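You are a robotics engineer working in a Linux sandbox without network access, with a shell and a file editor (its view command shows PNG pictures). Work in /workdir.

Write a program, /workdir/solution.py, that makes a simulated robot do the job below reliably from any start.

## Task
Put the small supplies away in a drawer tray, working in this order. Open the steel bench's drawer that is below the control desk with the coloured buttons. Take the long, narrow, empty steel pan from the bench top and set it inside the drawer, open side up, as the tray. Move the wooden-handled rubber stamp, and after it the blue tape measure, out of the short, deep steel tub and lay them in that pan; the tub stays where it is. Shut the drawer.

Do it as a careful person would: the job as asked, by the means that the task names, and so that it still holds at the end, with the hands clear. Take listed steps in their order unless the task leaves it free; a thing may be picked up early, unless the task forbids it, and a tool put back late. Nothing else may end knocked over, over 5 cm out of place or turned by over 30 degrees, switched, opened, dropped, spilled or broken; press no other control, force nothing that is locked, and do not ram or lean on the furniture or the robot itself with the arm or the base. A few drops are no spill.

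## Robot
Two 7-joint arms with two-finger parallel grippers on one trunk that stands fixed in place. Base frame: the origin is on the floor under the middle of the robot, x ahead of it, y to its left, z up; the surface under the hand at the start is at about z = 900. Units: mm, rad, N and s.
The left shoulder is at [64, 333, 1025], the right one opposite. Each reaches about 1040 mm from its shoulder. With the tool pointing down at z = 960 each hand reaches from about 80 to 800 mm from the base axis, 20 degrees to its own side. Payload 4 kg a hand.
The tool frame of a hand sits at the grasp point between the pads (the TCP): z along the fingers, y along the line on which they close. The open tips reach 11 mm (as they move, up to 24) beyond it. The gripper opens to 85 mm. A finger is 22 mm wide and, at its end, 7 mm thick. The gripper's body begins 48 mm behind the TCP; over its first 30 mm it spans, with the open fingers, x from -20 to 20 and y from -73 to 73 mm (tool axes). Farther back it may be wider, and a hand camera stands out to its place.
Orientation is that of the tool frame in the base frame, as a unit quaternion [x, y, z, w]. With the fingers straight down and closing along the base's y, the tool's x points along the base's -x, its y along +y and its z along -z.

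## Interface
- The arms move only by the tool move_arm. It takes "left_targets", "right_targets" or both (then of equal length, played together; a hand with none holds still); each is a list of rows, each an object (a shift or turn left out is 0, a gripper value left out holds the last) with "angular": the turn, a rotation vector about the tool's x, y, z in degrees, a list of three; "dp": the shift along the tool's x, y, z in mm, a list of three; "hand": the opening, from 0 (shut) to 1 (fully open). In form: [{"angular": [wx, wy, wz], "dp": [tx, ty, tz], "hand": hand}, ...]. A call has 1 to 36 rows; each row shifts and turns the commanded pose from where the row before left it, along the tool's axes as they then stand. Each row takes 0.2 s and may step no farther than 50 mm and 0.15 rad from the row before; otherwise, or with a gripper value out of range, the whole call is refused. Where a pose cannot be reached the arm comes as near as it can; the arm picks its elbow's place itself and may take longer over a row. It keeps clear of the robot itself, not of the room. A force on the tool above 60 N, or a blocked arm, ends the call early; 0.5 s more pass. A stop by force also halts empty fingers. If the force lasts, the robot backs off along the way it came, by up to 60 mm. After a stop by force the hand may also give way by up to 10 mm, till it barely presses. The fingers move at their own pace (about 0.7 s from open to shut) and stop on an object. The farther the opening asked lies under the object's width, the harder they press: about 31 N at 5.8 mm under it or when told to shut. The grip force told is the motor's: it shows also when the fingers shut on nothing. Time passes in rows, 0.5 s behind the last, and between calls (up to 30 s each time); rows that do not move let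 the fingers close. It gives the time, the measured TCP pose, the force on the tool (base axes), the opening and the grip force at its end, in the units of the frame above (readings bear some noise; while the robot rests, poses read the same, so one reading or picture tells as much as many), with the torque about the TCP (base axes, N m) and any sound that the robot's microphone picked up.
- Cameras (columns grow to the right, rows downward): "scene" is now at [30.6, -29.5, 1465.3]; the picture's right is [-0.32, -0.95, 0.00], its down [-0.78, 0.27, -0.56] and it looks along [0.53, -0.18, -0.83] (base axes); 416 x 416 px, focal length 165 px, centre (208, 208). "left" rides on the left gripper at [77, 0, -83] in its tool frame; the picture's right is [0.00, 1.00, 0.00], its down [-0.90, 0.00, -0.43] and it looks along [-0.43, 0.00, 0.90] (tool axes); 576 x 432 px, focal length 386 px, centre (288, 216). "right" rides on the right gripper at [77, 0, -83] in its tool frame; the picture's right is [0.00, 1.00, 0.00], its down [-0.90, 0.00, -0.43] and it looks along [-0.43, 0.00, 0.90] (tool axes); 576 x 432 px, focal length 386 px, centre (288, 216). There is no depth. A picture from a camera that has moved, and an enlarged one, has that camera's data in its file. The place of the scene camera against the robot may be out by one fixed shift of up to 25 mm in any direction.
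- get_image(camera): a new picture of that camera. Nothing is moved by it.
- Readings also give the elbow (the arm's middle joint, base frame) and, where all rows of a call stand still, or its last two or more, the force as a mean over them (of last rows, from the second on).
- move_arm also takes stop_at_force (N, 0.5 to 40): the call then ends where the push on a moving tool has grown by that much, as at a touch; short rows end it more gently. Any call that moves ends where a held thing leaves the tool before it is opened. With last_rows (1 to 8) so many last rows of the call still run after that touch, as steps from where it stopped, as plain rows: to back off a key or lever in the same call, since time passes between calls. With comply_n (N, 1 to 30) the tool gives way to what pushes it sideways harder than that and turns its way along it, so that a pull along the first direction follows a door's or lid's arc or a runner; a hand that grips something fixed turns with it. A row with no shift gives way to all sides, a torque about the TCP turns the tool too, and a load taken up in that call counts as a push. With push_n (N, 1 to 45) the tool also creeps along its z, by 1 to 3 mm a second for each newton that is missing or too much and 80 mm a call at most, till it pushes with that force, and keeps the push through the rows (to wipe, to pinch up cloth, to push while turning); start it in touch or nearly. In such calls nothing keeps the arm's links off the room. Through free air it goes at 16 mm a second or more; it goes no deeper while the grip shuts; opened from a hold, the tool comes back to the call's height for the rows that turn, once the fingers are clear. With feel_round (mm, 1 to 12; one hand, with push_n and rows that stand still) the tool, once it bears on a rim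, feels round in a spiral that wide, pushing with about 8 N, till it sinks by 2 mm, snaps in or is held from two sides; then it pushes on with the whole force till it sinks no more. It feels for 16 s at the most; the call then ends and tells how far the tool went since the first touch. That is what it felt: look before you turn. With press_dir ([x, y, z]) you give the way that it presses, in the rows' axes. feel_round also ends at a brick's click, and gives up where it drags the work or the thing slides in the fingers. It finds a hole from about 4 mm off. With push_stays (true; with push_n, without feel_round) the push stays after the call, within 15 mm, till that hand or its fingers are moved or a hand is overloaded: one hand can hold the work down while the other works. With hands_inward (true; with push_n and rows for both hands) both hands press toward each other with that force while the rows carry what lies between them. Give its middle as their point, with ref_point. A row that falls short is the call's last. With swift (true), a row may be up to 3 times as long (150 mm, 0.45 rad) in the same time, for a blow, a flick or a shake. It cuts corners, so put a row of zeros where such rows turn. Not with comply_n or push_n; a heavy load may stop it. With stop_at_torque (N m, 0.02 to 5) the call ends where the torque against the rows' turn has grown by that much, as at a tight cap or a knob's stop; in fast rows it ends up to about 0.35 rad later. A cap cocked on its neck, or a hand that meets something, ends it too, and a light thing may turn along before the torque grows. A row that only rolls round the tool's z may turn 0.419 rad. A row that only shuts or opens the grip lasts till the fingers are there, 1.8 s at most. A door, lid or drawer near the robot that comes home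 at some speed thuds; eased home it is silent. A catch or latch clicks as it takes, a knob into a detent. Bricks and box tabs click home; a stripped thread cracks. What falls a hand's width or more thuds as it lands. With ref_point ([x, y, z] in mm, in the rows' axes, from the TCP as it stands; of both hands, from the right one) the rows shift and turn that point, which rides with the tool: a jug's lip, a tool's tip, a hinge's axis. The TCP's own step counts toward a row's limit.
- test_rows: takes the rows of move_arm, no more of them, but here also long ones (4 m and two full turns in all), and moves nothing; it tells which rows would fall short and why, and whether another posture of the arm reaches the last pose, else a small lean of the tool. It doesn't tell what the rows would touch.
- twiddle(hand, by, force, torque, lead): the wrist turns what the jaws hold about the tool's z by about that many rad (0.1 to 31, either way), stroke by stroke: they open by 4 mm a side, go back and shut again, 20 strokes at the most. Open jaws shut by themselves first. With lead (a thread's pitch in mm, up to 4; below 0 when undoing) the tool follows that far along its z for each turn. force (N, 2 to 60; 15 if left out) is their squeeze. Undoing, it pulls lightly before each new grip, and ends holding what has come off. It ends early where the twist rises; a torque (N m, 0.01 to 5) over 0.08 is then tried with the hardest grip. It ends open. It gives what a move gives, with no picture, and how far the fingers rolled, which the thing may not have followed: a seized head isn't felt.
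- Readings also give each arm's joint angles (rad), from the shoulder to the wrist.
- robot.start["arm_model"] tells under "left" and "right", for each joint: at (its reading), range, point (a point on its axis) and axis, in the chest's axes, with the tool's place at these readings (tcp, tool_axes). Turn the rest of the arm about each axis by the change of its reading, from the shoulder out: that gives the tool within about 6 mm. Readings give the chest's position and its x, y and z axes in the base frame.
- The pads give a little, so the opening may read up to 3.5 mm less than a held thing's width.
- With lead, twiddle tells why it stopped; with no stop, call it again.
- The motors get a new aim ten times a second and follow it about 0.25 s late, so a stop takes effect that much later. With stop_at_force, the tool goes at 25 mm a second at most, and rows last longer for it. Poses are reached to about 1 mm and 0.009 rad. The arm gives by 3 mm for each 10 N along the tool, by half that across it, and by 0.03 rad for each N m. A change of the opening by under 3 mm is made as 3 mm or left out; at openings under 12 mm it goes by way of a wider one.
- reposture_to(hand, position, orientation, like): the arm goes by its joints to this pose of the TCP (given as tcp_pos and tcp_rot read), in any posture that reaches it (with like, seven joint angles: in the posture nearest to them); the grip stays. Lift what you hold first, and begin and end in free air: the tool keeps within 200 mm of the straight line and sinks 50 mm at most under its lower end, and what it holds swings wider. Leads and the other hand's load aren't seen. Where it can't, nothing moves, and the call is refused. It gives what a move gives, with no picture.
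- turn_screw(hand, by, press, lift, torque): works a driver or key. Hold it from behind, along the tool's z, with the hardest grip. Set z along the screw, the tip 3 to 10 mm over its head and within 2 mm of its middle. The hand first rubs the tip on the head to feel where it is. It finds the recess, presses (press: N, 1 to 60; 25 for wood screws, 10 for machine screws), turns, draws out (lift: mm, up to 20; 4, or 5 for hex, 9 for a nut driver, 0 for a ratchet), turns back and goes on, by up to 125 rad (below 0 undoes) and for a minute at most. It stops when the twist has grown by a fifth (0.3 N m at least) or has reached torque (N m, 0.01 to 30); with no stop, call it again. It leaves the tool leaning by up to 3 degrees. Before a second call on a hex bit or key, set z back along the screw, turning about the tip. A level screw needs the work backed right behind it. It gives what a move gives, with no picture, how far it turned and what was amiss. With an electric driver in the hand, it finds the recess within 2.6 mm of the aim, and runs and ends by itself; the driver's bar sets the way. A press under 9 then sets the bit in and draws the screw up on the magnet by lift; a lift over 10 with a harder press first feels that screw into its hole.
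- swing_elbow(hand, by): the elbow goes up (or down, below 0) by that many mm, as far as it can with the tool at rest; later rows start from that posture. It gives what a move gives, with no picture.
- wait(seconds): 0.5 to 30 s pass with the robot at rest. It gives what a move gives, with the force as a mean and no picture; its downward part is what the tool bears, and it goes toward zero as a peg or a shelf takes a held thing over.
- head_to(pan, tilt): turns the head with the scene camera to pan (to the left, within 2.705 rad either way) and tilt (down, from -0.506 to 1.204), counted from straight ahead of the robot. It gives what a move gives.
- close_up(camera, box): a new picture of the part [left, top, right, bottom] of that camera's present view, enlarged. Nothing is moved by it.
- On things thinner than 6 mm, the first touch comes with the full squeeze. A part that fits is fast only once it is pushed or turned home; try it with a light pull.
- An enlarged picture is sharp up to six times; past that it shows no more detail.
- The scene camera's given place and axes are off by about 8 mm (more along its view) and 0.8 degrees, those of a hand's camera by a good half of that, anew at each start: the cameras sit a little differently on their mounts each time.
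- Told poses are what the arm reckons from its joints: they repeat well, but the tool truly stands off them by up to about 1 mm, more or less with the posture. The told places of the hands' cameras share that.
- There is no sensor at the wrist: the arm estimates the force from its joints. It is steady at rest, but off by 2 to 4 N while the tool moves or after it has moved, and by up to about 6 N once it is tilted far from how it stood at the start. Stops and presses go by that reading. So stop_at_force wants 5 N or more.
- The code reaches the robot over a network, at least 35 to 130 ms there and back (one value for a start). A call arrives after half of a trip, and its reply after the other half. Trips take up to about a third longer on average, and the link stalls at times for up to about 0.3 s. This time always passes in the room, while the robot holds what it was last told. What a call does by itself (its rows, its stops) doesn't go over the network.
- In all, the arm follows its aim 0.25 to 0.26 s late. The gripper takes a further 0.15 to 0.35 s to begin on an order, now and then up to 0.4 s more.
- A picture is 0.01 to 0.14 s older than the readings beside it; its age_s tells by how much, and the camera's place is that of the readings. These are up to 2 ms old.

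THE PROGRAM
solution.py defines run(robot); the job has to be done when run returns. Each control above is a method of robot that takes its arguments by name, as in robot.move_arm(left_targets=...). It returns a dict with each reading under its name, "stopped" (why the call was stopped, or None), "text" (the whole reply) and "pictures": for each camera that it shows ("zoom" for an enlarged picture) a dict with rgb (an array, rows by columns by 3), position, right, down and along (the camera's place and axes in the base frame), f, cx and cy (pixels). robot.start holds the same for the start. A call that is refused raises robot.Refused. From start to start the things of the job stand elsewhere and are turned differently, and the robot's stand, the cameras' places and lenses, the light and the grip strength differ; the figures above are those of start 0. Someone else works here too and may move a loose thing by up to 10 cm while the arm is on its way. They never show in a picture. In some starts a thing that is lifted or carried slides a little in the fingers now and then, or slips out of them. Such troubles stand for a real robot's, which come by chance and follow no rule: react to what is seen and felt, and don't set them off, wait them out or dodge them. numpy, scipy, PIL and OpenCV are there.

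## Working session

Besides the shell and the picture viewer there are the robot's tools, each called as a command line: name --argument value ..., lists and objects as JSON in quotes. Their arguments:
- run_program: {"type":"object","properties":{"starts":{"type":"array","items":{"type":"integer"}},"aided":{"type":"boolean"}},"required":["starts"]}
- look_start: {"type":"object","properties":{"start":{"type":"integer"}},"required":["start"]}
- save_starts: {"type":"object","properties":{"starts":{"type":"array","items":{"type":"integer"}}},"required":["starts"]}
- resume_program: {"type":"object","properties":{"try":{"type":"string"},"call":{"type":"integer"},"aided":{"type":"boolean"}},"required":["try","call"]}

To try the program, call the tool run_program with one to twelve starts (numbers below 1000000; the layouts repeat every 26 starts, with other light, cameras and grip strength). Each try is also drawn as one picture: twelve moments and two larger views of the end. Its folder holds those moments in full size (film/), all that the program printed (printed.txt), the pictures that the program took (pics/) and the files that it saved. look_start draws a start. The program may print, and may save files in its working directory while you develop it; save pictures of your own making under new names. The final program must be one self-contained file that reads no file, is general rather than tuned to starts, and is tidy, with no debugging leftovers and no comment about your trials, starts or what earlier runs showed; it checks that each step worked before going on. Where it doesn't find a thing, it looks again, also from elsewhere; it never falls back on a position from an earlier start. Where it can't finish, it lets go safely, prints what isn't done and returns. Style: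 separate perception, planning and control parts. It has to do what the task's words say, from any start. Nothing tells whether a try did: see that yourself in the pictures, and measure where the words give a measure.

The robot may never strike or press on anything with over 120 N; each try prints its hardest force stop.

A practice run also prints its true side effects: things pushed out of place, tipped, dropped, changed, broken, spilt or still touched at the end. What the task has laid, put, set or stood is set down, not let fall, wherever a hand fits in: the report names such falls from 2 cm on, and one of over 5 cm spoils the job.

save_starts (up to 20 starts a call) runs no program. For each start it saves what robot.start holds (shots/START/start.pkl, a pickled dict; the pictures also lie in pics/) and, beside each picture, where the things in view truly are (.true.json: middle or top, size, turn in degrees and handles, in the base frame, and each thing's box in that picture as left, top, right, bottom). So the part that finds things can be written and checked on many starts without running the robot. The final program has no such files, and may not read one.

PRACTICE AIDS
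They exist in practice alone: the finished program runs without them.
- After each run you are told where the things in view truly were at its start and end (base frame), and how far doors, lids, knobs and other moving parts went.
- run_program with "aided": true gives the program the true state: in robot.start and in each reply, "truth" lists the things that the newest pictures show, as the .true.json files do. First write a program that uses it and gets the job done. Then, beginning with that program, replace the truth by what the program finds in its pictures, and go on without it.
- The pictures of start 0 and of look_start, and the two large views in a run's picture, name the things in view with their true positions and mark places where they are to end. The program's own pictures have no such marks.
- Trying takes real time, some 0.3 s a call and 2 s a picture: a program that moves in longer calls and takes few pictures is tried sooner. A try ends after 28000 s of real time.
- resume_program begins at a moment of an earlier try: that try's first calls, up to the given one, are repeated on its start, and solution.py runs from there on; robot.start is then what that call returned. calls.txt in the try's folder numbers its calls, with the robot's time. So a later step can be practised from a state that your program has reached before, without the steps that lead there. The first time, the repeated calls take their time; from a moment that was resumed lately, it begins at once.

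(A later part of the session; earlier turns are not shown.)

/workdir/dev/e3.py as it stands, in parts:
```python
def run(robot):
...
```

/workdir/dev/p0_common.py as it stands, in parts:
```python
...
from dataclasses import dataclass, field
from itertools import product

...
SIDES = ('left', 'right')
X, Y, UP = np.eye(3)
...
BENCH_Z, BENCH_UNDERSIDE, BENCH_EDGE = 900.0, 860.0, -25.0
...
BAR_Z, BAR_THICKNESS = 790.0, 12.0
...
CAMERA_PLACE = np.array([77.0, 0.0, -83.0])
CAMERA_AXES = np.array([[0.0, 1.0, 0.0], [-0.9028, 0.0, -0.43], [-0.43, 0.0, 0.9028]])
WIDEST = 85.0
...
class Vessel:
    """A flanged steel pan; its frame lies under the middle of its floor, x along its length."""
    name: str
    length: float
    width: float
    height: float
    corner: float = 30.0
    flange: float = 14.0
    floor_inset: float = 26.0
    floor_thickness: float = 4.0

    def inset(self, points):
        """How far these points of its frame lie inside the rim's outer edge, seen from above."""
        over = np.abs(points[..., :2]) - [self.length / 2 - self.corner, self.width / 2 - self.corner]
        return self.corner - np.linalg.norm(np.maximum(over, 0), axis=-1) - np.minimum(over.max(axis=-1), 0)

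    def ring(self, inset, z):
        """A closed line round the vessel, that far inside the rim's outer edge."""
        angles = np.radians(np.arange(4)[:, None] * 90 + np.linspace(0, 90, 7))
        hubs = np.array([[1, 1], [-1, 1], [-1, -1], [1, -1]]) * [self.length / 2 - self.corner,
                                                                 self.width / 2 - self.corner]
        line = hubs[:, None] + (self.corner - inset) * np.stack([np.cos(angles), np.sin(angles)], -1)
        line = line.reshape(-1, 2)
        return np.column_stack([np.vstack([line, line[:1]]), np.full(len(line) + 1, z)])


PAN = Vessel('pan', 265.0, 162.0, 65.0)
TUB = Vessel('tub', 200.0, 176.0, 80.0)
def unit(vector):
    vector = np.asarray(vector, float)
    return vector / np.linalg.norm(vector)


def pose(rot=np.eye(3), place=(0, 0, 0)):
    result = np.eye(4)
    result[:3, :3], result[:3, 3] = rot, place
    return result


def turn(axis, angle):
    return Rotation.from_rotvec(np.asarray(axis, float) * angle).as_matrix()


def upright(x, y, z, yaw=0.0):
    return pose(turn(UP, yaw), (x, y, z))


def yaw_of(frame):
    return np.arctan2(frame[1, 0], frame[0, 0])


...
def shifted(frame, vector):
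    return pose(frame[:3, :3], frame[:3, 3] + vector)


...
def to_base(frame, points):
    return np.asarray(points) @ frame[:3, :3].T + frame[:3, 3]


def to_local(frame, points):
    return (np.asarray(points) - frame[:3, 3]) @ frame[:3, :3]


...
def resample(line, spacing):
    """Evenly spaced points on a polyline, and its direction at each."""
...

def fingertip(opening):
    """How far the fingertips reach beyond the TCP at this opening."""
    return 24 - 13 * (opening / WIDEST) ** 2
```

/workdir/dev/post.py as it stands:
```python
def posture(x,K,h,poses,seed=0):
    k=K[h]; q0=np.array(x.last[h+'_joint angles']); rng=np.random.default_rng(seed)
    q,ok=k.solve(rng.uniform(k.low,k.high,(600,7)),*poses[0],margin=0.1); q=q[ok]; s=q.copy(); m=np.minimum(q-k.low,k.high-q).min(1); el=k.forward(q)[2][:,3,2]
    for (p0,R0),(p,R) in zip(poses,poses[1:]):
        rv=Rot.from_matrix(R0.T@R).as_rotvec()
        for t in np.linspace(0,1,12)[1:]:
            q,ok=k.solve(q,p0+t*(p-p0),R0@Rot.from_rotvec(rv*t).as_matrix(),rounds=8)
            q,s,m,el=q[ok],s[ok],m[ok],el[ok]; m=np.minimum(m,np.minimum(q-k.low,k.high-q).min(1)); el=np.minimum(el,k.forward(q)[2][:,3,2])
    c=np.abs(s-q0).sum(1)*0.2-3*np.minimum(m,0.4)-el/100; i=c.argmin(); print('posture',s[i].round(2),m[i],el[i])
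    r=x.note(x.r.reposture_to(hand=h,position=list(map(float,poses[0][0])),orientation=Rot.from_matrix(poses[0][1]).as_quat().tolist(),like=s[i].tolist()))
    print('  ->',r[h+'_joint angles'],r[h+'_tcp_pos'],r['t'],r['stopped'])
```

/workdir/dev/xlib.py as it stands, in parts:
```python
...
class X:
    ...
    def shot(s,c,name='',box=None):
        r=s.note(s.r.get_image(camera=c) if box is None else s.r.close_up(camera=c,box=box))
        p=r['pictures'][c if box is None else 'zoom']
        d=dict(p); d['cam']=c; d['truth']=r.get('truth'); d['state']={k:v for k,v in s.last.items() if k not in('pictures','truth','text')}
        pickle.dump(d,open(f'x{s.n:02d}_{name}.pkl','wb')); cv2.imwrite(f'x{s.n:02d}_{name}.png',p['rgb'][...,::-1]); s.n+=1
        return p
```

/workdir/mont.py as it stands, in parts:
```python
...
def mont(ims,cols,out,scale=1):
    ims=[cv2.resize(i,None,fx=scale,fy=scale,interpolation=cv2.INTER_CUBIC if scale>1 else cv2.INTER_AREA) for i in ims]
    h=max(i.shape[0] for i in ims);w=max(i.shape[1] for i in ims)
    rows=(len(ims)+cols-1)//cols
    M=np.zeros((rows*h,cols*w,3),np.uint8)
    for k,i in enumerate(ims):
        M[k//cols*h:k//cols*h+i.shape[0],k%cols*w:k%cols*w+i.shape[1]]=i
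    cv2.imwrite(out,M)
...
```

```bash
cd /workdir; cat > dev/p1_perception.py <<'E'


# ======================================================================================
# Perception
# ======================================================================================

class Picture:
    """A picture with its camera's pose; `opening` is that of the fingers that show in it, if any."""

    def __init__(self, shot, place=None, axes=None, tool=None, opening=None):
        self.rgb = np.ascontiguousarray(shot['rgb'])
        self.place = np.array(shot['position'], float) if place is None else place
        self.axes = np.array([shot['right'], shot['down'], shot['along']], float) if axes is None else axes
        self.focal = shot['f']
        self.centre = np.array([shot['cx'], shot['cy']]) - 0.5
        self.size = np.array(self.rgb.shape[1::-1])
        self.clear = np.ones(self.rgb.shape[:2], np.uint8)
        if tool is not None:
            for side, part in product((-1, 1), finger_parts(opening)):
                self.paint(self.clear, to_base(tool, part * [1, side, 1]), 0)

    def project(self, points):
        seen = (np.asarray(points) - self.place) @ self.axes.T
        return self.centre + self.focal * seen[..., :2] / np.maximum(seen[..., 2:], 1.0)

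    def on_level(self, pixels, z):
        """Where the rays through these pixels meet the height z; very far off if they do not."""
        flat = (np.asarray(pixels, float) - self.centre) / self.focal
        rays = flat @ self.axes[:2] + self.axes[2]
        return self.place + rays * ((z - self.place[2]) / np.minimum(rays[..., 2:], -1e-3))

    def sample(self, image, points):
        """Values of an image of this picture at these points, and whether each point is in view."""
        pixels = np.round(self.project(points)).astype(int)
        inside = np.all((pixels >= 0) & (pixels < self.size), axis=-1)
        column, row = np.moveaxis(np.clip(pixels, 0, self.size - 1), -1, 0)
        return image[row, column], inside & (self.clear[row, column] > 0)

    def shows(self, points):
        return self.sample(self.clear, points)[1]

    def paint(self, image, corners, value):
        """Fills the convex hull of these points into an image of this picture."""
        hull = cv2.convexHull(np.clip(self.project(corners) * 8, -1e5, 1e5).astype(np.int32))
        cv2.fillConvexPoly(image, hull, value, shift=3)

    @cached_property
    def slope(self):
        grey = cv2.GaussianBlur(self.rgb.astype(np.float32).mean(axis=2), (0, 0), 1.1)
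        return np.stack([cv2.Sobel(grey, -1, 1, 0), cv2.Sobel(grey, -1, 0, 1)], -1) / 8

    @cached_property
    def edges(self):
        """Pixels of thin edges, their directions and how sure each is."""
        strength = np.linalg.norm(self.slope, axis=-1)
        grain = max(np.percentile(strength, 20), 0.3)
        scaled = np.round(self.slope * 64).astype(np.int16)
        thin = cv2.Canny(scaled[..., 0], scaled[..., 1], 64 * 2.5 * grain, 64 * 5 * grain, L2gradient=True)
        row, column = np.nonzero((thin > 0) & (self.clear > 0))
        across = self.slope[row, column] / strength[row, column, None]
        before, after = (map_coordinates(strength, [row + way * across[:, 1], column + way * across[:, 0]],
                                         order=1, mode='nearest') for way in (-1, 1))
        bulge = np.maximum(2 * strength[row, column] - before - after, 1e-3)
        pixels = np.column_stack([column, row]) + across * np.clip((after - before) / (2 * bulge), -0.5, 0.5)[:, None]
        sureness = np.clip(bulge / (0.8 * grain), 0, 1) / np.abs(across).max(axis=1)
        return pixels, across[:, ::-1] * [1, -1], sureness

    @cached_property
    def hsv(self):
        """Hue (degrees), saturation and value, balanced on the grey steel and floor in view."""
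        rgb = cv2.GaussianBlur(self.rgb.astype(np.float32), (0, 0), 0.7)
        top, bottom = rgb.max(axis=2), rgb.min(axis=2)
        grey = (top > 110) & (top < 245) & (top - bottom < 0.17 * top)
        if grey.sum() > 2000:
            cast = np.median(rgb[grey] / rgb[grey].mean(axis=1, keepdims=True), axis=0)
            rgb = rgb / cast
        return cv2.cvtColor((rgb / 255).astype(np.float32), cv2.COLOR_RGB2HSV)

    def colour(self, hue, spread, saturation, value):
        """How well each pixel has this hue with at least this saturation and value, from 0 to 1."""
        hues, saturations, values = np.moveaxis(self.hsv, -1, 0)
        off = np.abs((hues - hue + 180) % 360 - 180)
        return ramp(spread - off, 10) * ramp(saturations - saturation, 0.14) * ramp(values - value, 0.05)


def ramp(excess, width):
    return np.clip(0.5 + excess / width, 0, 1)


def box_corners(x0, x1, y0, y1, z0, z1):
    return np.array(list(product((x0, x1), (y0, y1), (z0, z1))), float)


def finger_parts(opening):
    """Convex pieces that cover one finger in the tool frame, a little oversize."""
    inner, tip = opening / 2 - 1.5, fingertip(opening)
    return (box_corners(-12.5, 12.5, inner, inner + 15, tip - 45, tip + 1),
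            box_corners(-21, 21, inner - 4, inner + 38, tip - 62, tip - 34))


# ---- The hand cameras' mounts

# Edges of a fully open finger pad in the tool frame, with the number of points to use on each.
PAD_EDGES = (((-10.94, 42.32, 4.07), (-10.67, 42.18, -14.92), 12), ((6.93, 42.21, 10.01), (-6.02, 42.06, 9.74), 8),
             ((10.92, 43.70, 5.07), (11.13, 43.57, -24.75), 16), ((10.90, 48.79, 4.00), (11.03, 48.70, -24.96), 16),
             ((10.73, 44.53, -26.78), (10.55, 48.38, -26.66), 5), ((9.39, 43.58, 8.71), (8.98, 48.01, 9.50), 6))


def find_mount(shots, opening):
    """The place and axes of a hand camera in its tool frame, from the open fingers in its pictures."""
    points, tangents = [], []
    for side, (first, last, count) in product((-1, 1), PAD_EDGES):
        line = (np.linspace(first, last, count) + Y * (opening - WIDEST) / 2) * [1, side, 1]
        points.append(line)
        tangents.append(np.tile(unit(line[-1] - line[0]), (count, 1)))
    points, tangents = np.vstack(points), np.vstack(tangents)
    views = [Picture(shot, CAMERA_PLACE, CAMERA_AXES) for shot in shots]
    camera = views[0]
    normals = (camera.project(points + tangents) - camera.project(points))[:, ::-1] * [1, -1]
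    normals /= np.linalg.norm(normals, axis=1, keepdims=True)

    def contrast(pixels):
        across = (sum(map_coordinates(view.slope[..., i], [pixels[..., 1], pixels[..., 0]], order=1) * normals[:, i]
                      for i in (0, 1)) for view in views)
        return np.mean([np.abs(values) for values in across], axis=0)

    def pixels_for(error):
        camera.place, camera.axes = CAMERA_PLACE + error[:3], turn(error[3:], 1).T @ CAMERA_AXES
        return camera.project(points)

    shifts = np.array(list(product(np.arange(-13, 13.1, 0.8), np.arange(-10, 10.1, 0.8), np.arange(-18, 18.1, 1.0))))
    best = np.sqrt(contrast(camera.project(points - shifts[:, None]))).mean(axis=1).argmax()
    error, spread = np.concatenate([shifts[best], np.zeros(3)]), np.array([4, 3, 5, 0.006, 0.006, 0.006])
    for reach in (3.5, 3.0, 2.5, 2.5):
        offsets = np.arange(-reach, reach + 0.01, 0.25)[:, None, None]
        strength = contrast(pixels_for(error) + offsets * normals)
        strength -= strength.min(axis=0)
        weights = (strength / (strength.max(axis=0) + 1e-6)) ** 6 + 1e-9
        found = pixels_for(error) + normals * (weights[..., None] * offsets).sum(axis=0) / weights.sum(axis=0)[:, None]
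        trust = np.minimum(strength.max(axis=0) / 2.5, 1) / 0.6
        error = least_squares(lambda e: np.append(trust * ((pixels_for(e) - found) * normals).sum(axis=1), e / spread),
                              error, loss='soft_l1', x_scale=spread).x
    pixels_for(error)
    return camera.place, camera.axes


# ---- Flat outlines: the bench, its handle and the rims of the pans

@dataclass
class Sighting:
    frame: np.ndarray
    score: float


def harmonics(directions):
    """Features whose dot product is 1 for lines of like direction, whichever way they run."""
    angle = np.arctan2(directions[:, 1], directions[:, 0])
    return np.column_stack([np.cos(2 * angle), np.sin(2 * angle), np.cos(4 * angle), np.sin(4 * angle)]) / np.sqrt(2)


def splat(cells, features, size):
    """Adds the features into a square grid at these fractional cells."""
    grid = np.zeros((size * size, features.shape[1]))
    low = np.floor(cells).astype(int)
    for step in product((0, 1), repeat=2):
        cell = low + step
        inside = np.all((cell >= 0) & (cell < size), axis=1)
        share = np.prod(1 - np.abs(cells - cell), axis=1)
        np.add.at(grid, cell[inside] @ [1, size], (features * share[:, None])[inside])
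    return grid.reshape(size, size, -1).astype(np.float32)


def edge_map(pictures, centre, z, half, cell):
    """The pictures' edges laid on the level z round the centre; a clear edge has the strength 1."""
    total = 0
    for picture in pictures:
        pixels, directions, sureness = picture.edges
        spots = picture.on_level(pixels, z)[:, :2]
        steps = picture.on_level(pixels + directions, z)[:, :2] - spots
        lengths = np.minimum(np.linalg.norm(steps, axis=1), 8) / cell
        grid = splat((spots - centre) / cell + half, harmonics(steps) * (sureness * lengths)[:, None], 2 * half + 1)
        grid = cv2.GaussianBlur(grid, (0, 0), 1.2) * 3.2
        total = total + grid / np.maximum(np.linalg.norm(grid, axis=-1, keepdims=True), 1)
    return total / len(pictures)


def search_outline(pictures, outline, guess, reach, yaws, cell, allowed=None):
    """The best level pose of an outline (level polylines) near a guess, scored by its share that lies on edges."""
    levels = {}
    for line in outline:
        levels.setdefault(line[0][2], []).append(np.hstack(resample(line, cell)))
    levels = {z: np.vstack(parts) for z, parts in levels.items()}
    steps, scores = int(np.ceil(reach / cell)), 0
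    for z, marks in levels.items():
        half = int(np.linalg.norm(marks[:, :2], axis=1).max() / cell) + 2
        edges = edge_map(pictures, guess[:2, 3], guess[2, 3] + z, half + steps, cell)
        stencils = (splat((marks[:, :3] @ rot.T)[:, :2] / cell + half, harmonics(marks[:, 3:] @ rot.T), 2 * half + 1)
                    for rot in (turn(UP, yaw_of(guess) + yaw) for yaw in yaws))
        scores = scores + np.array([cv2.matchTemplate(edges, stencil, cv2.TM_CCORR) for stencil in stencils])
    if allowed is not None:
        rows, columns = np.mgrid[-steps:steps + 1, -steps:steps + 1] * cell
        scores = scores * allowed(guess[:3, 3] + np.stack([columns, rows, 0 * rows], -1))
    peak = np.array(np.unravel_index(scores.argmax(), scores.shape))
    exact = peak.astype(float)
    for axis, step in enumerate(np.eye(3, dtype=int)):
        if 0 < peak[axis] < scores.shape[axis] - 1:
            before, after = scores[tuple(peak - step)], scores[tuple(peak + step)]
            exact[axis] += (after - before) / (2 * max(2 * scores.max() - before - after, 1e-6))
    place = guess[:3, 3] + cell * np.array([exact[2] - steps, exact[1] - steps, 0])
    frame = upright(*place, yaw_of(guess) + np.interp(exact[0], np.arange(len(yaws)), yaws))
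    points = to_base(frame, np.vstack(list(levels.values()))[:, :3])
    in_view = np.mean([picture.shows(points).sum() for picture in pictures])
    return Sighting(frame, scores.max() / max(in_view, 0.3 * len(points)))


def find_outline(pictures, outline, guess, reach, swing, allowed=None):
    """Searches coarsely within reach and swing of the guess, then finely."""
    size = max(np.linalg.norm(np.array(line)[:, :2], axis=1).max() for line in outline)
    yaws = np.linspace(-swing, swing, 2 * int(np.ceil(swing * size / 6)) + 1)
    rough = search_outline(pictures, outline, guess, reach, yaws, 3.0, allowed)
    return search_outline(pictures, outline, rough.frame, 6, np.linspace(-7, 7, 11) / size, 1.2)


def rim_outline(vessel):
    return [vessel.ring(0, vessel.height - 2), vessel.ring(vessel.flange, vessel.height - 1)]


def handle_outline():
    outer = [(-97, -38), (-97, -8), (-93, 1), (-84, 6.5), (84, 6.5), (93, 1), (97, -8), (97, -38)]
    inner = [(-85, -38), (-85, -10), (-81, -6.5), (81, -6.5), (85, -10), (85, -38)]
    return [[(x, y, BAR_Z) for x, y in line] for line in (outer, inner)]


def bench_outline():
    return handle_outline() + [[(-260, BENCH_EDGE, BENCH_Z), (260, BENCH_EDGE, BENCH_Z)]]
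E
sed -i 's/^from itertools import product/from functools import cached_property\nfrom itertools import product/' dev/p0_common.py
cat > dev/ev.py <<'E'
import pickle,glob,json,sys,time
for f in ('p0_common','p1_perception'): exec(open(f'/workdir/dev/{f}.py').read())
sys.path.insert(0,'/workdir'); from mont import mont
def load(f): return pickle.load(open(f,'rb'))
def truths(s):
    T={}
    for k in range(s%26,32,26):
        for f in glob.glob(f'/workdir/shots/{k}/pics/*.true.json'):
            for t in json.load(open(f))['things']: T[t['name']]=t
    return T
def bench_true(s):
    d=truths(s)['stationery drawer']; n=unit(d['axis']); return upright(*d['handles'][0][:2],0,np.arctan2(n[1],n[0])-np.pi/2)
def handpic(shot,state,side,mount):
    told=np.array([shot['right'],shot['down'],shot['along']]); tool=pose(Rotation.from_matrix(told.T@CAMERA_AXES).as_matrix(),state[side+'_tcp_pos'])
    return Picture(shot,to_base(tool,mount[0]),mount[1]@tool[:3,:3].T,tool,state[side+'_gripper_width'])
def err(a,b,per=2*np.pi):
    return np.round([*to_local(b,a[:3,3])[:2],np.degrees((yaw_of(a)-yaw_of(b)+per/2)%per-per/2)],1)
def topview(p,frame,z,ra,rb,res,lines=(),edges=False):
    A,B=np.meshgrid(np.arange(*ra,res),np.arange(*rb,res)); uv=p.project(to_base(frame,np.stack([A,B,A*0+z],-1))).astype(np.float32)
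    im=cv2.remap(p.rgb[...,::-1],uv[...,0],uv[...,1],cv2.INTER_LINEAR)
    if edges:
        q=to_local(frame,p.on_level(p.edges[0],z+frame[2,3]))
        for (x,y,_),w in zip(q,p.edges[2]):
            i,j=int(round((x-ra[0])/res)),int(round((y-rb[0])/res))
            if 0<=i<im.shape[1] and 0<=j<im.shape[0]: im[j,i]=(0,int(255*min(w,1)),255-int(255*min(w,1)))
    for l in lines:
        for x,y,_ in resample(l,6)[0]: cv2.circle(im,(int(round((x-ra[0])/res)),int(round((y-rb[0])/res))),1,(255,0,255),-1)
    return im
def draw(p,frame,lines,im=None,col=(255,0,255)):
    im=p.rgb[...,::-1].copy() if im is None else im
    for l in lines:
        for q in p.project(to_base(frame,resample(l,5)[0])): cv2.circle(im,tuple(int(round(v)) for v in np.clip(q,-1e4,1e4)),1,col,-1)
    return im
E
cat > t.py <<'E'
exec(open('dev/ev.py').read())
ims=[]
st=load('shots/0/start.pkl'); P=[load(f) for f in sorted(glob.glob('runs/004_start0/x*.pkl'))]
t=time.time(); M={c:find_mount([st['pictures'][c]],85.1) for c in SIDES}; print(time.time()-t,M['left'][0],M['right'][0],find_mount([P[3],P[4]],85.1)[0],find_mount([P[5]],85.1)[0])
for p in P[3:]:
    c=p['cam']; told=np.array([p['right'],p['down'],p['along']]); print((told.T@CAMERA_AXES).T@(p['position']-p['state'][c+'_tcp_pos']))
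B=bench_true(0); pan=upright(605,-406,900,np.radians(62)); tub=upright(849,-113,900,np.radians(45))
pic=lambda k:handpic(P[k],P[k]['state'],P[k]['cam'],M[P[k]['cam']])
ims.append(topview(pic(3),pan,64,(-150,150),(-100,100),0.5,rim_outline(PAN),True))
ims.append(topview(handpic(st['pictures']['right'],st,'right',M['right']),pan,64,(-150,150),(-100,100),0.5,rim_outline(PAN),True))
ims.append(topview(pic(4),tub,79,(-150,150),(-100,100),0.5,rim_outline(TUB),True))
for k in(3,5,6): ims.append(topview(pic(k),B,790,(-150,150),(-100,100),0.5,handle_outline(),True))
mont(ims,3,'v/a.png')
for k in(3,4,5,6): 
    t=time.time(); s=find_outline([pic(k)],bench_outline(),shifted(B,[30,-20,0]),80,0.12); print(k,err(s.frame,B),s.score,time.time()-t)
for k in(3,4):
    s=find_outline([pic(k)],rim_outline(PAN),shifted(pan,[30,-20,0]),120,np.pi/2); print(k,err(s.frame,pan,np.pi),s.score)
    s=find_outline([pic(k)],rim_outline(TUB),shifted(tub,[30,-20,0]),120,np.pi/2); print(k,err(s.frame,tub,np.pi),s.score)
E
python3 t.py
```

```text
1.1660442352294922 [ 76.59019302   0.66389536 -78.81960979] [ 76.33500734   1.41329784 -86.83493793] [ 76.40227684   1.23387186 -86.75077395] [ 76.52487988   0.86016476 -78.89153603]
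[ 75.57488564   1.86456    -82.81606559]
[ 75.13257367   1.91519    -83.34487504]
[ 77.39555208   0.63102    -84.8287127 ]
[ 77.82867619   0.67745    -84.07004262]
[ 77.60544572   0.37224    -84.71814141]
[ 77.11198533   0.70416    -84.66551792]
3 [ 0.5 -0.9 -0.2] 0.7047025537913895 0.4193229675292969
4 [-0.  -0.3  0.1] 0.6742031097412109 0.45105862617492676
5 [-0.2 -2.3 -0.6] 0.5016025015024038 0.4718642234802246
6 [  0.9 -17.7   0.8] 0.3078475400625941 0.45525431632995605
3 [ 1.1 -0.4 -0.2] 0.7297565765260046
3 [2.4 0.4 0.5] 0.6754008164894724
4 [-0.1  1.5 -0.8] 0.8145093384965078
4 [1.8 0.8 0.2] 0.604586423098386
```

View /workdir/v/a.png

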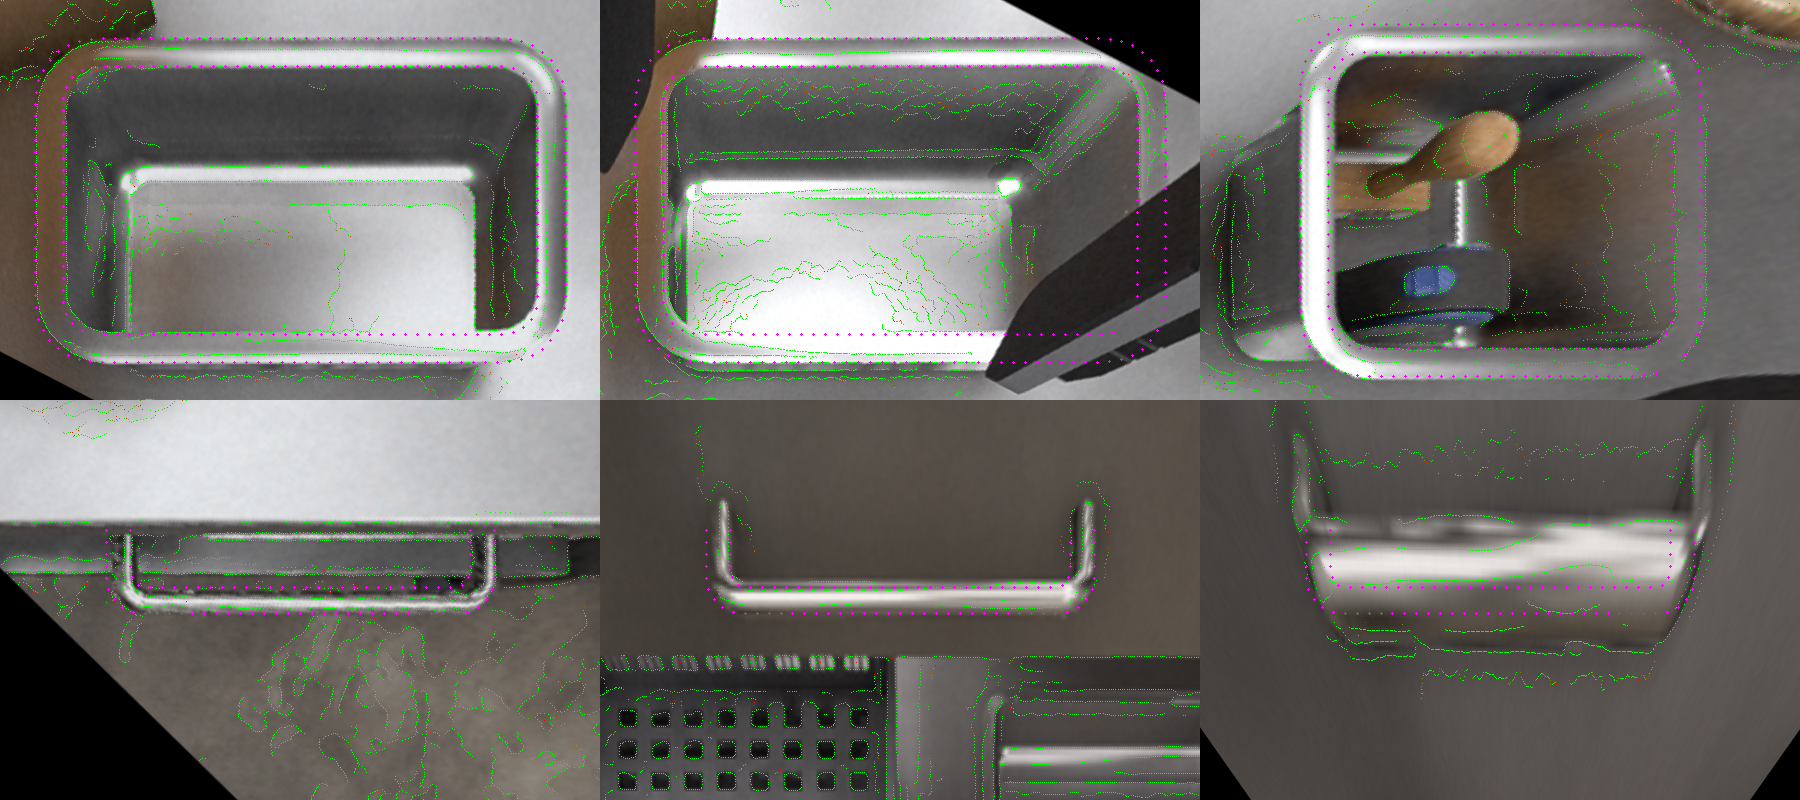

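```bash
cd /workdir; python3 - <<'E'
s=open('dev/p0_common.py').read()
s=s.replace("corner: float = 30.0","corner: float = 35.0").replace("flange: float = 14.0","flange: float = 14.5")
s=s.replace('''def fingertip(opening):''','''def box_corners(x0, x1, y0, y1, z0, z1):
    return np.array(list(product((x0, x1), (y0, y1), (z0, z1))), float)


def fingertip(opening):''')
s+='''

@dataclass(frozen=True, eq=False)
class Supply:
    """A small thing, made of convex parts; standing, its frame lies under its middle, x along its length.

    Each part has the main colour (BODY), the second colour (TRIM) or none that can be relied on (LABEL).
    `rests` are the turns in which it can stay on a level surface.
    """
    name: str
    colours: tuple
    parts: tuple
    rests: tuple

    @cached_property
    def corners(self):
        return np.vstack([corners for corners, _ in self.parts])

    def resting(self, rot, x, y, z):
        """Its pose with this turn and its middle over x, y when it bears on the level z."""
        turned = self.corners @ rot.T
        middle = (turned.min(axis=0) + turned.max(axis=0)) / 2
        return pose(rot, (x - middle[0], y - middle[1], z - turned[:, 2].min()))

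    def middle(self, frame):
        return to_base(frame, (self.corners.min(axis=0) + self.corners.max(axis=0)) / 2)

    def bottom(self, frame):
        return to_base(frame, self.corners)[:, 2].min()


def lathed(*profile):
    """Corners of a body turned about z, from (radius, z) pairs."""
    angles = np.linspace(0, 2 * np.pi, 12, endpoint=False)
    return np.array([(radius * np.cos(a), radius * np.sin(a), z) for radius, z in profile for a in angles])


def tape_disc(radius, y0, y1):
    return lathed((radius, y0), (radius, y1))[:, [0, 2, 1]] + 33 * UP


BODY, TRIM, LABEL = 1, 2, 3
STAMP_KNOB = 64.0
STAMP = Supply('stamp', ('wood',), (
    (box_corners(-31, 31, -15.5, 15.5, 0, 19), BODY), (lathed((8.5, 19), (6.5, 34)), BODY),
    (lathed((6.5, 34), (11, 50), (15.3, 60), (15.8, 65), (13, 71), (5, 77)), BODY),
    (box_corners(-26, 26, 15.4, 15.6, 0, 14), LABEL), (box_corners(-26, 26, -15.6, -15.4, 0, 14), LABEL)),
    (np.eye(3), turn(X, np.pi / 2), turn(Y, 1.87)))
TAPE = Supply('tape measure', ('dark', 'blue'), (
    (np.vstack([tape_disc(33, -14, 14), box_corners(-35, 34, -14, 14, 0, 24)]), BODY),
    (tape_disc(26.5, 14, 16.3), TRIM), (tape_disc(26.5, -16.3, -14), TRIM),
    (tape_disc(21, 16.3, 16.5), LABEL), (tape_disc(21, -16.5, -16.3), LABEL),
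    (box_corners(-8.5, 8.5, -7, 7, 32, 35) @ turn(Y, 0.6).T + 33 * UP, TRIM)),
    (np.eye(3), turn(X, np.pi / 2), turn(X, -np.pi / 2), turn(Y, np.pi / 2), turn(Y, -np.pi / 2)))
'''
open('dev/p0_common.py','w').write(s)
s=open('dev/p1_perception.py').read()
s=s.replace('''def box_corners(x0, x1, y0, y1, z0, z1):
    return np.array(list(product((x0, x1), (y0, y1), (z0, z1))), float)


''','')
s=s.replace("outer = [(-97, -38), (-97, -8), (-93, 1), (-84, 6.5), (84, 6.5), (93, 1), (97, -8), (97, -38)]","outer = [(-96, -38), (-96, -8), (-92, 1), (-82, 6), (82, 6), (92, 1), (96, -8), (96, -38)]")
s=s.replace("inner = [(-85, -38), (-85, -10), (-81, -6.5), (81, -6.5), (85, -10), (85, -38)]","inner = [(-84, -38), (-84, -10), (-80, -6), (80, -6), (84, -10), (84, -38)]")
a=s.index("    def colour(self, hue"); b=s.index("def ramp(")
s=s[:a]+'''    def colour(self, name):
        """How well each pixel has the named colour, from 0 to 1."""
        if name not in self.colours:
            hues, saturations, values = np.moveaxis(self.hsv, -1, 0)
            if name == 'dark':
                self.colours[name] = np.maximum(ramp(0.38 - values, 0.2), self.colour('blue'))
            else:
                hue, spread, saturation, value = COLOURS[name]
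                off = np.abs((hues - hue + 180) % 360 - 180)
                self.colours[name] = (ramp(spread - off, 10) * ramp(saturations - saturation, 0.16)
                                      * ramp(values - value, 0.12))
        return self.colours[name]


'''+s[b:]
s=s.replace('''class Picture:
''','''# Hue (degrees), its spread, least saturation and least value.
COLOURS = {'wood': (28, 16, 0.40, 0.24), 'blue': (220, 20, 0.42, 0.22), 'red': (355, 16, 0.45, 0.35),
           'yellow': (50, 11, 0.55, 0.45), 'green': (140, 28, 0.42, 0.28)}


class Picture:
''').replace("        if tool is not None:\n","        self.colours = {}\n        if tool is not None:\n")
s=s.replace('''# ---- Flat outlines''','''# ---- The control desk

BUTTON_Z = 975.0
DESK_BUTTONS = {'green': (295.0, -530.0), 'red': (228.0, -530.0), 'blue': (162.0, -530.0), 'yellow': (-95.0, -535.0)}


def blobs(picture, colour, smallest, largest):
    """Middles of the patches of a colour, in pixels and at the buttons' height, whose width lies in this range."""
    _, _, stats, middles = cv2.connectedComponentsWithStats((picture.colour(colour) > 0.4).astype(np.uint8))
    found = []
    for area, pixel in sorted(zip(stats[1:, cv2.CC_STAT_AREA], middles[1:]), key=lambda item: -item[0]):
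        spot = picture.on_level(pixel, BUTTON_Z)
        distance = np.linalg.norm(spot - picture.place)
        if distance < 2500 and smallest < np.sqrt(area) * distance / picture.focal < largest:
            found.append((pixel, spot))
    return found


def find_desk(picture):
    """The bench's frame, roughly, from the desk's row of coloured buttons; None if the row is not there."""
    spots = {colour: [spot[:2] for _, spot in blobs(picture, colour, 6, 110)] for colour in DESK_BUTTONS}
    model = {colour: np.append(place, 0) for colour, place in DESK_BUTTONS.items()}
    best, least = None, 22.0
    if not spots['red'] or not spots['blue']:
        return None
    for green, yellow in product(spots['green'], spots['yellow']):
        row, model_row = green - yellow, model['green'] - model['yellow']
        scale = np.linalg.norm(row) / np.linalg.norm(model_row)
        frame = upright(*(green + yellow) / 2, 0, np.arctan2(row[1], row[0]) - np.arctan2(model_row[1], model_row[0]))
        middle = (model['green'] + model['yellow']) / 2
        miss = max(np.linalg.norm(spots[colour] - to_base(frame, scale * (model[colour] - middle))[:2], axis=1).min()
                   for colour in ('red', 'blue'))
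        if abs(scale - 1) < 0.18 and miss < least:
            best, least = frame @ pose(place=-middle), miss
    return best


# ---- Flat outlines''')
s+='''

# ---- The stamp and the tape measure

class Patch:
    """The part of a picture round one spot, on which a supply's likeness can be scored quickly."""
    SIZE, MM_PER_PIXEL = 150, 1.1

    def __init__(self, picture, supply, spot):
        zoom = max((spot - picture.place) @ picture.axes[2], 60) / picture.focal / self.MM_PER_PIXEL
        self.picture, self.supply, self.zoom = picture, supply, zoom
        self.offset = self.SIZE / 2 - zoom * picture.project(spot)
        warp, size = np.column_stack([zoom * np.eye(2), self.offset]), (self.SIZE, self.SIZE)
        self.colours = [cv2.warpAffine(picture.colour(name).astype(np.float32), warp, size) for name in supply.colours]
        self.clear = cv2.warpAffine(picture.clear, warp, size, flags=cv2.INTER_NEAREST) > 0
        self.ends = np.cumsum([len(corners) for corners, _ in supply.parts])
        self.middles = np.array([corners.mean(axis=0) for corners, _ in supply.parts])

    def labels(self, frame):
        """The supply's parts as they would show in this pose."""
        pixels = self.picture.project(to_base(frame, self.supply.corners)) * self.zoom + self.offset
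        pixels = np.split(np.clip(pixels * 8, -1e5, 1e5).astype(np.int32), self.ends[:-1])
        eye = to_local(frame, self.picture.place)
        behind = np.einsum('ij,ij->i', self.middles - self.middles[0], eye - self.middles) < 0
        order = [*np.nonzero(behind)[0][::-1], *np.nonzero(~behind)[0]]
        image = np.zeros((self.SIZE, self.SIZE), np.uint8)
        for index in order:
            cv2.fillConvexPoly(image, cv2.convexHull(pixels[index]), self.supply.parts[index][1], shift=3)
        return image

    def likeness(self, frame):
        """How much more of its colours the supply's shape holds than its surroundings do, and its share in view."""
        labels = self.labels(frame)
        usable, scores = self.clear & (labels != LABEL), []
        for colour, shape in zip(self.colours, (labels > 0, labels == TRIM)):
            near = cv2.dilate(shape.view(np.uint8), np.ones((9, 9), np.uint8)) > 0
            inside, around = (colour[mask & usable] for mask in (shape, near & ~shape))
            scores.append(inside.sum() / (inside.size + 20) - around.sum() / (around.size + 20))
        return np.mean(scores), np.count_nonzero(self.clear & (labels > 0)) / max(np.count_nonzero(labels), 900)


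def likeness(patches, frame):
    scores, shares = np.array([patch.likeness(frame) for patch in patches]).T
    return scores @ shares / max(shares.sum(), 0.6)


def climb(score, start, steps, halvings):
    """Pattern search for the greatest score."""
    best, value, steps = np.array(start, float), score(start), np.diag(steps).astype(float)
    for _ in range(halvings):
        for _ in range(8):
            before = value
            for step in np.vstack([steps, -steps]):
                if (tried := score(best + step)) > value:
                    best, value = best + step, tried
            if value == before:
                break
        steps /= 2
    return best, value


def rough_poses(pictures, supply, spots):
    """Likely resting poses of a supply over these spots of its possible supports, best first."""
    def evidence(colour, points):
        values, seen = np.array([picture.sample(picture.colour(colour), points) for picture in pictures]).swapaxes(0, 1)
        return np.where(seen.any(axis=0), np.where(seen, values, 1).min(axis=0), 0)

    probes = np.array(list(product((-20, 0, 20), (-20, 0, 20), (12, 30, 60))))
    promise = evidence(supply.colours[-1], spots[:, None] + probes).max(axis=1)
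    spots, found = spots[promise > 0.25], []
    solid = [corners for corners, kind in supply.parts if kind == BODY]
    core = np.vstack([0.6 * corners[::max(len(corners) // 8, 1)] + 0.4 * corners.mean(axis=0) for corners in solid])
    trim = [corners[::2] for corners, kind in supply.parts if kind == TRIM]
    for rest, yaw in product(supply.rests, np.arange(16) * np.pi / 8) if len(spots) else ():
        frame = supply.resting(turn(UP, yaw) @ rest, 0, 0, 0)
        shape = to_base(frame, supply.corners)
        outward = lathed((1, 0))
        fence = shape[(shape @ outward.T).argmax(axis=0)] + 14 * outward
        score = (evidence(supply.colours[0], spots[:, None] + to_base(frame, core)).mean(axis=1)
                 - 0.7 * evidence(supply.colours[0], spots[:, None] + fence).mean(axis=1))
        for corners in trim:
            score += 0.6 * evidence(supply.colours[1], spots[:, None] + to_base(frame, corners)).mean(axis=1)
        found += [(score[i], rest, yaw, spots[i]) for i in np.argsort(-score)[:40]]
    chosen = []
    for item in sorted(found, key=lambda item: -item[0]):
        near = [other for other in chosen if np.linalg.norm(item[3] - other[3]) < 35]
        if len(near) < 7 and not any(other[1] is item[1] and np.cos(item[2] - other[2]) > 0.8 for other in near):
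            chosen.append(item)
        if len(chosen) == 24:
            break
    return [item[1:] for item in chosen]


def settle(patches, supply, rot, spot, steps, halvings):
    """Shifts and turns a resting supply on its level till it fits the patches best."""
    def frame_for(values):
        return supply.resting(turn(UP, values[2]) @ rot, spot[0] + values[0], spot[1] + values[1], spot[2])

    values, score = climb(lambda values: likeness(patches, frame_for(values)), np.zeros(3), steps, halvings)
    return Sighting(frame_for(values), score)


def find_supply(pictures, supply, spots):
    """The best pose of a supply over these spots; it may lean where two or more pictures show that it does."""
    fits = []
    for rest, yaw, spot in rough_poses(pictures, supply, spots):
        patches = [Patch(picture, supply, spot + 30 * UP) for picture in pictures]
        fits.append((settle(patches, supply, turn(UP, yaw) @ rest, spot, (4, 4, 0.2), 2), patches))
    if not fits:
        return Sighting(np.eye(4), 0.0)
    fits = sorted(fits, key=lambda fit: -fit[0].score)[:3]
    best = max((follow_supply(pictures, supply, fit.frame) for fit, _ in fits), key=lambda fit: fit.score)
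    if len(pictures) > 1:
        free = max((loosen(patches, supply, fit.frame) for fit, patches in fits), key=lambda fit: fit.score)
        if free.score > best.score + 0.07:
            return free
    return best


def follow_supply(pictures, supply, frame):
    """Refits a supply close to where it was, keeping its height and lean."""
    middle = supply.middle(frame)
    corners = to_base(frame, supply.corners)
    spot = np.append((corners.min(axis=0) + corners.max(axis=0))[:2] / 2, corners[:, 2].min())
    return settle([Patch(picture, supply, middle) for picture in pictures], supply, frame[:3, :3], spot, (2, 2, 0.1), 3)


def loosen(patches, supply, frame):
    """Refits a supply with all six freedoms."""
    pivot = pose(place=supply.middle(frame))

    def frame_for(values):
        return pivot @ pose(turn(values[3:], 1), values[:3]) @ np.linalg.inv(pivot) @ frame

    values, score = climb(lambda values: likeness(patches, frame_for(values)), np.zeros(6), (4, 4, 8, 0.3, 0.3, 0.3), 4)
    return Sighting(frame_for(values), score)
'''
open('dev/p1_perception.py','w').write(s)
E
cat >> dev/ev.py <<'E'
def drawsup(p,sup,frame,im=None,col=(0,255,0)):
    im=p.rgb[...,::-1].copy() if im is None else im
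    for c,k in sup.parts:
        if k!=LABEL: cv2.polylines(im,[cv2.convexHull(np.clip(p.project(to_base(frame,c))*8,-1e5,1e5).astype(np.int32))],True,col,1,cv2.LINE_AA,3)
    return im
def crop(p,im,spot,mm=90,px=230):
    z=(spot-p.place)@p.axes[2]/p.focal*px/(2*mm); o=px/2-z*p.project(spot)
    return cv2.warpAffine(im,np.column_stack([z*np.eye(2),o]),(px,px))
E
cat > t.py <<'E'
exec(open('dev/ev.py').read())
ims=[]
for run,s,sets in(('010_start2',2,[[0,1],[0],[1]]),('007_start3',3,[[6,7],[7]]),('004_start0',0,[[3,4]])):
    st=load(f'shots/{s}/start.pkl'); P=[load(f) for f in sorted(glob.glob(f'runs/{run}/x*.pkl'))]; M=find_mount([st['pictures']['right']],85.1); T=truths(s)
    c=np.array(T['scrap tub']['centre']); spots=np.array([c+[x,y,-36] for x in range(-150,151,6) for y in range(-150,151,6)])
    for ks in sets:
        pics=[handpic(P[k],P[k]['state'],'right',M) for k in ks]
        for sup,nm in((STAMP,'rubber stamp'),(TAPE,'tape measure')):
            t=time.time(); r=find_supply(pics,sup,spots); tr=upright(*T[nm]['centre'][:2],904,np.radians(T[nm]['yaw']))
            print(s,ks,nm,err(r.frame,tr),round(r.frame[2,3],1),round(r.frame[2,2],2),round(r.score,2),round(time.time()-t,1))
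            p=pics[-1]; m=sup.middle(r.frame); ims.append(crop(p,drawsup(p,sup,r.frame),m))
            cm=np.dstack([p.colour('blue'),p.colour('dark')*.4,p.colour('wood')]); ims.append(crop(p,(cm*255).astype(np.uint8),m))
mont(ims,8,'v/a.png')
for s in(0,):
    P=[load(f) for f in sorted(glob.glob(f'runs/004_start0/x*.pkl'))]
    for k in(0,1,2):
        p=Picture(P[k]); d=find_desk(p); print(None if d is None else err(d,bench_true(0)),{c:[to_local(bench_true(0),x)[:2].round().tolist() for _,x in blobs(p,c,6,110)][:3] for c in DESK_BUTTONS} if k==2 else '')
E
python3 t.py
```

```text
2 [0, 1] rubber stamp [   1.4   -0.  -180. ] 904.0 1.0 0.59 0.6
2 [0, 1] tape measure [34.7  3.7  3.3] 939.0 0.0 0.36 0.7
2 [0] rubber stamp [   2.5    1.1 -179.4] 904.0 1.0 0.55 0.4
2 [0] tape measure [1.6 1.8 3.9] 904.0 1.0 0.42 0.5
2 [1] rubber stamp [  0.7   0.7 176.1] 904.0 1.0 0.64 0.3
2 [1] tape measure [ 2.6  3.5 -2.4] 904.0 1.0 0.45 0.4
3 [6, 7] rubber stamp [  -0.    -1.4 -175.9] 904.0 1.0 0.64 0.7
3 [6, 7] tape measure [ 1.2 -0.  -2.4] 904.0 1.0 0.28 0.8
3 [7] rubber stamp [-9.2 -2.1  0.4] 904.0 1.0 0.6 0.4
3 [7] tape measure [28.2 -4.2 89.6] 920.5 0.0 0.23 0.4Traceback (most recent call last):
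  File "/workdir/t.py", line 5, in <module>
    c=np.array(T['scrap tub']['centre']); spots=np.array([c+[x,y,-36] for x in range(-150,151,6) for y in range(-150,151,6)])
               ~^^^^^^^^^^^^^
KeyError: 'scrap tub'
```

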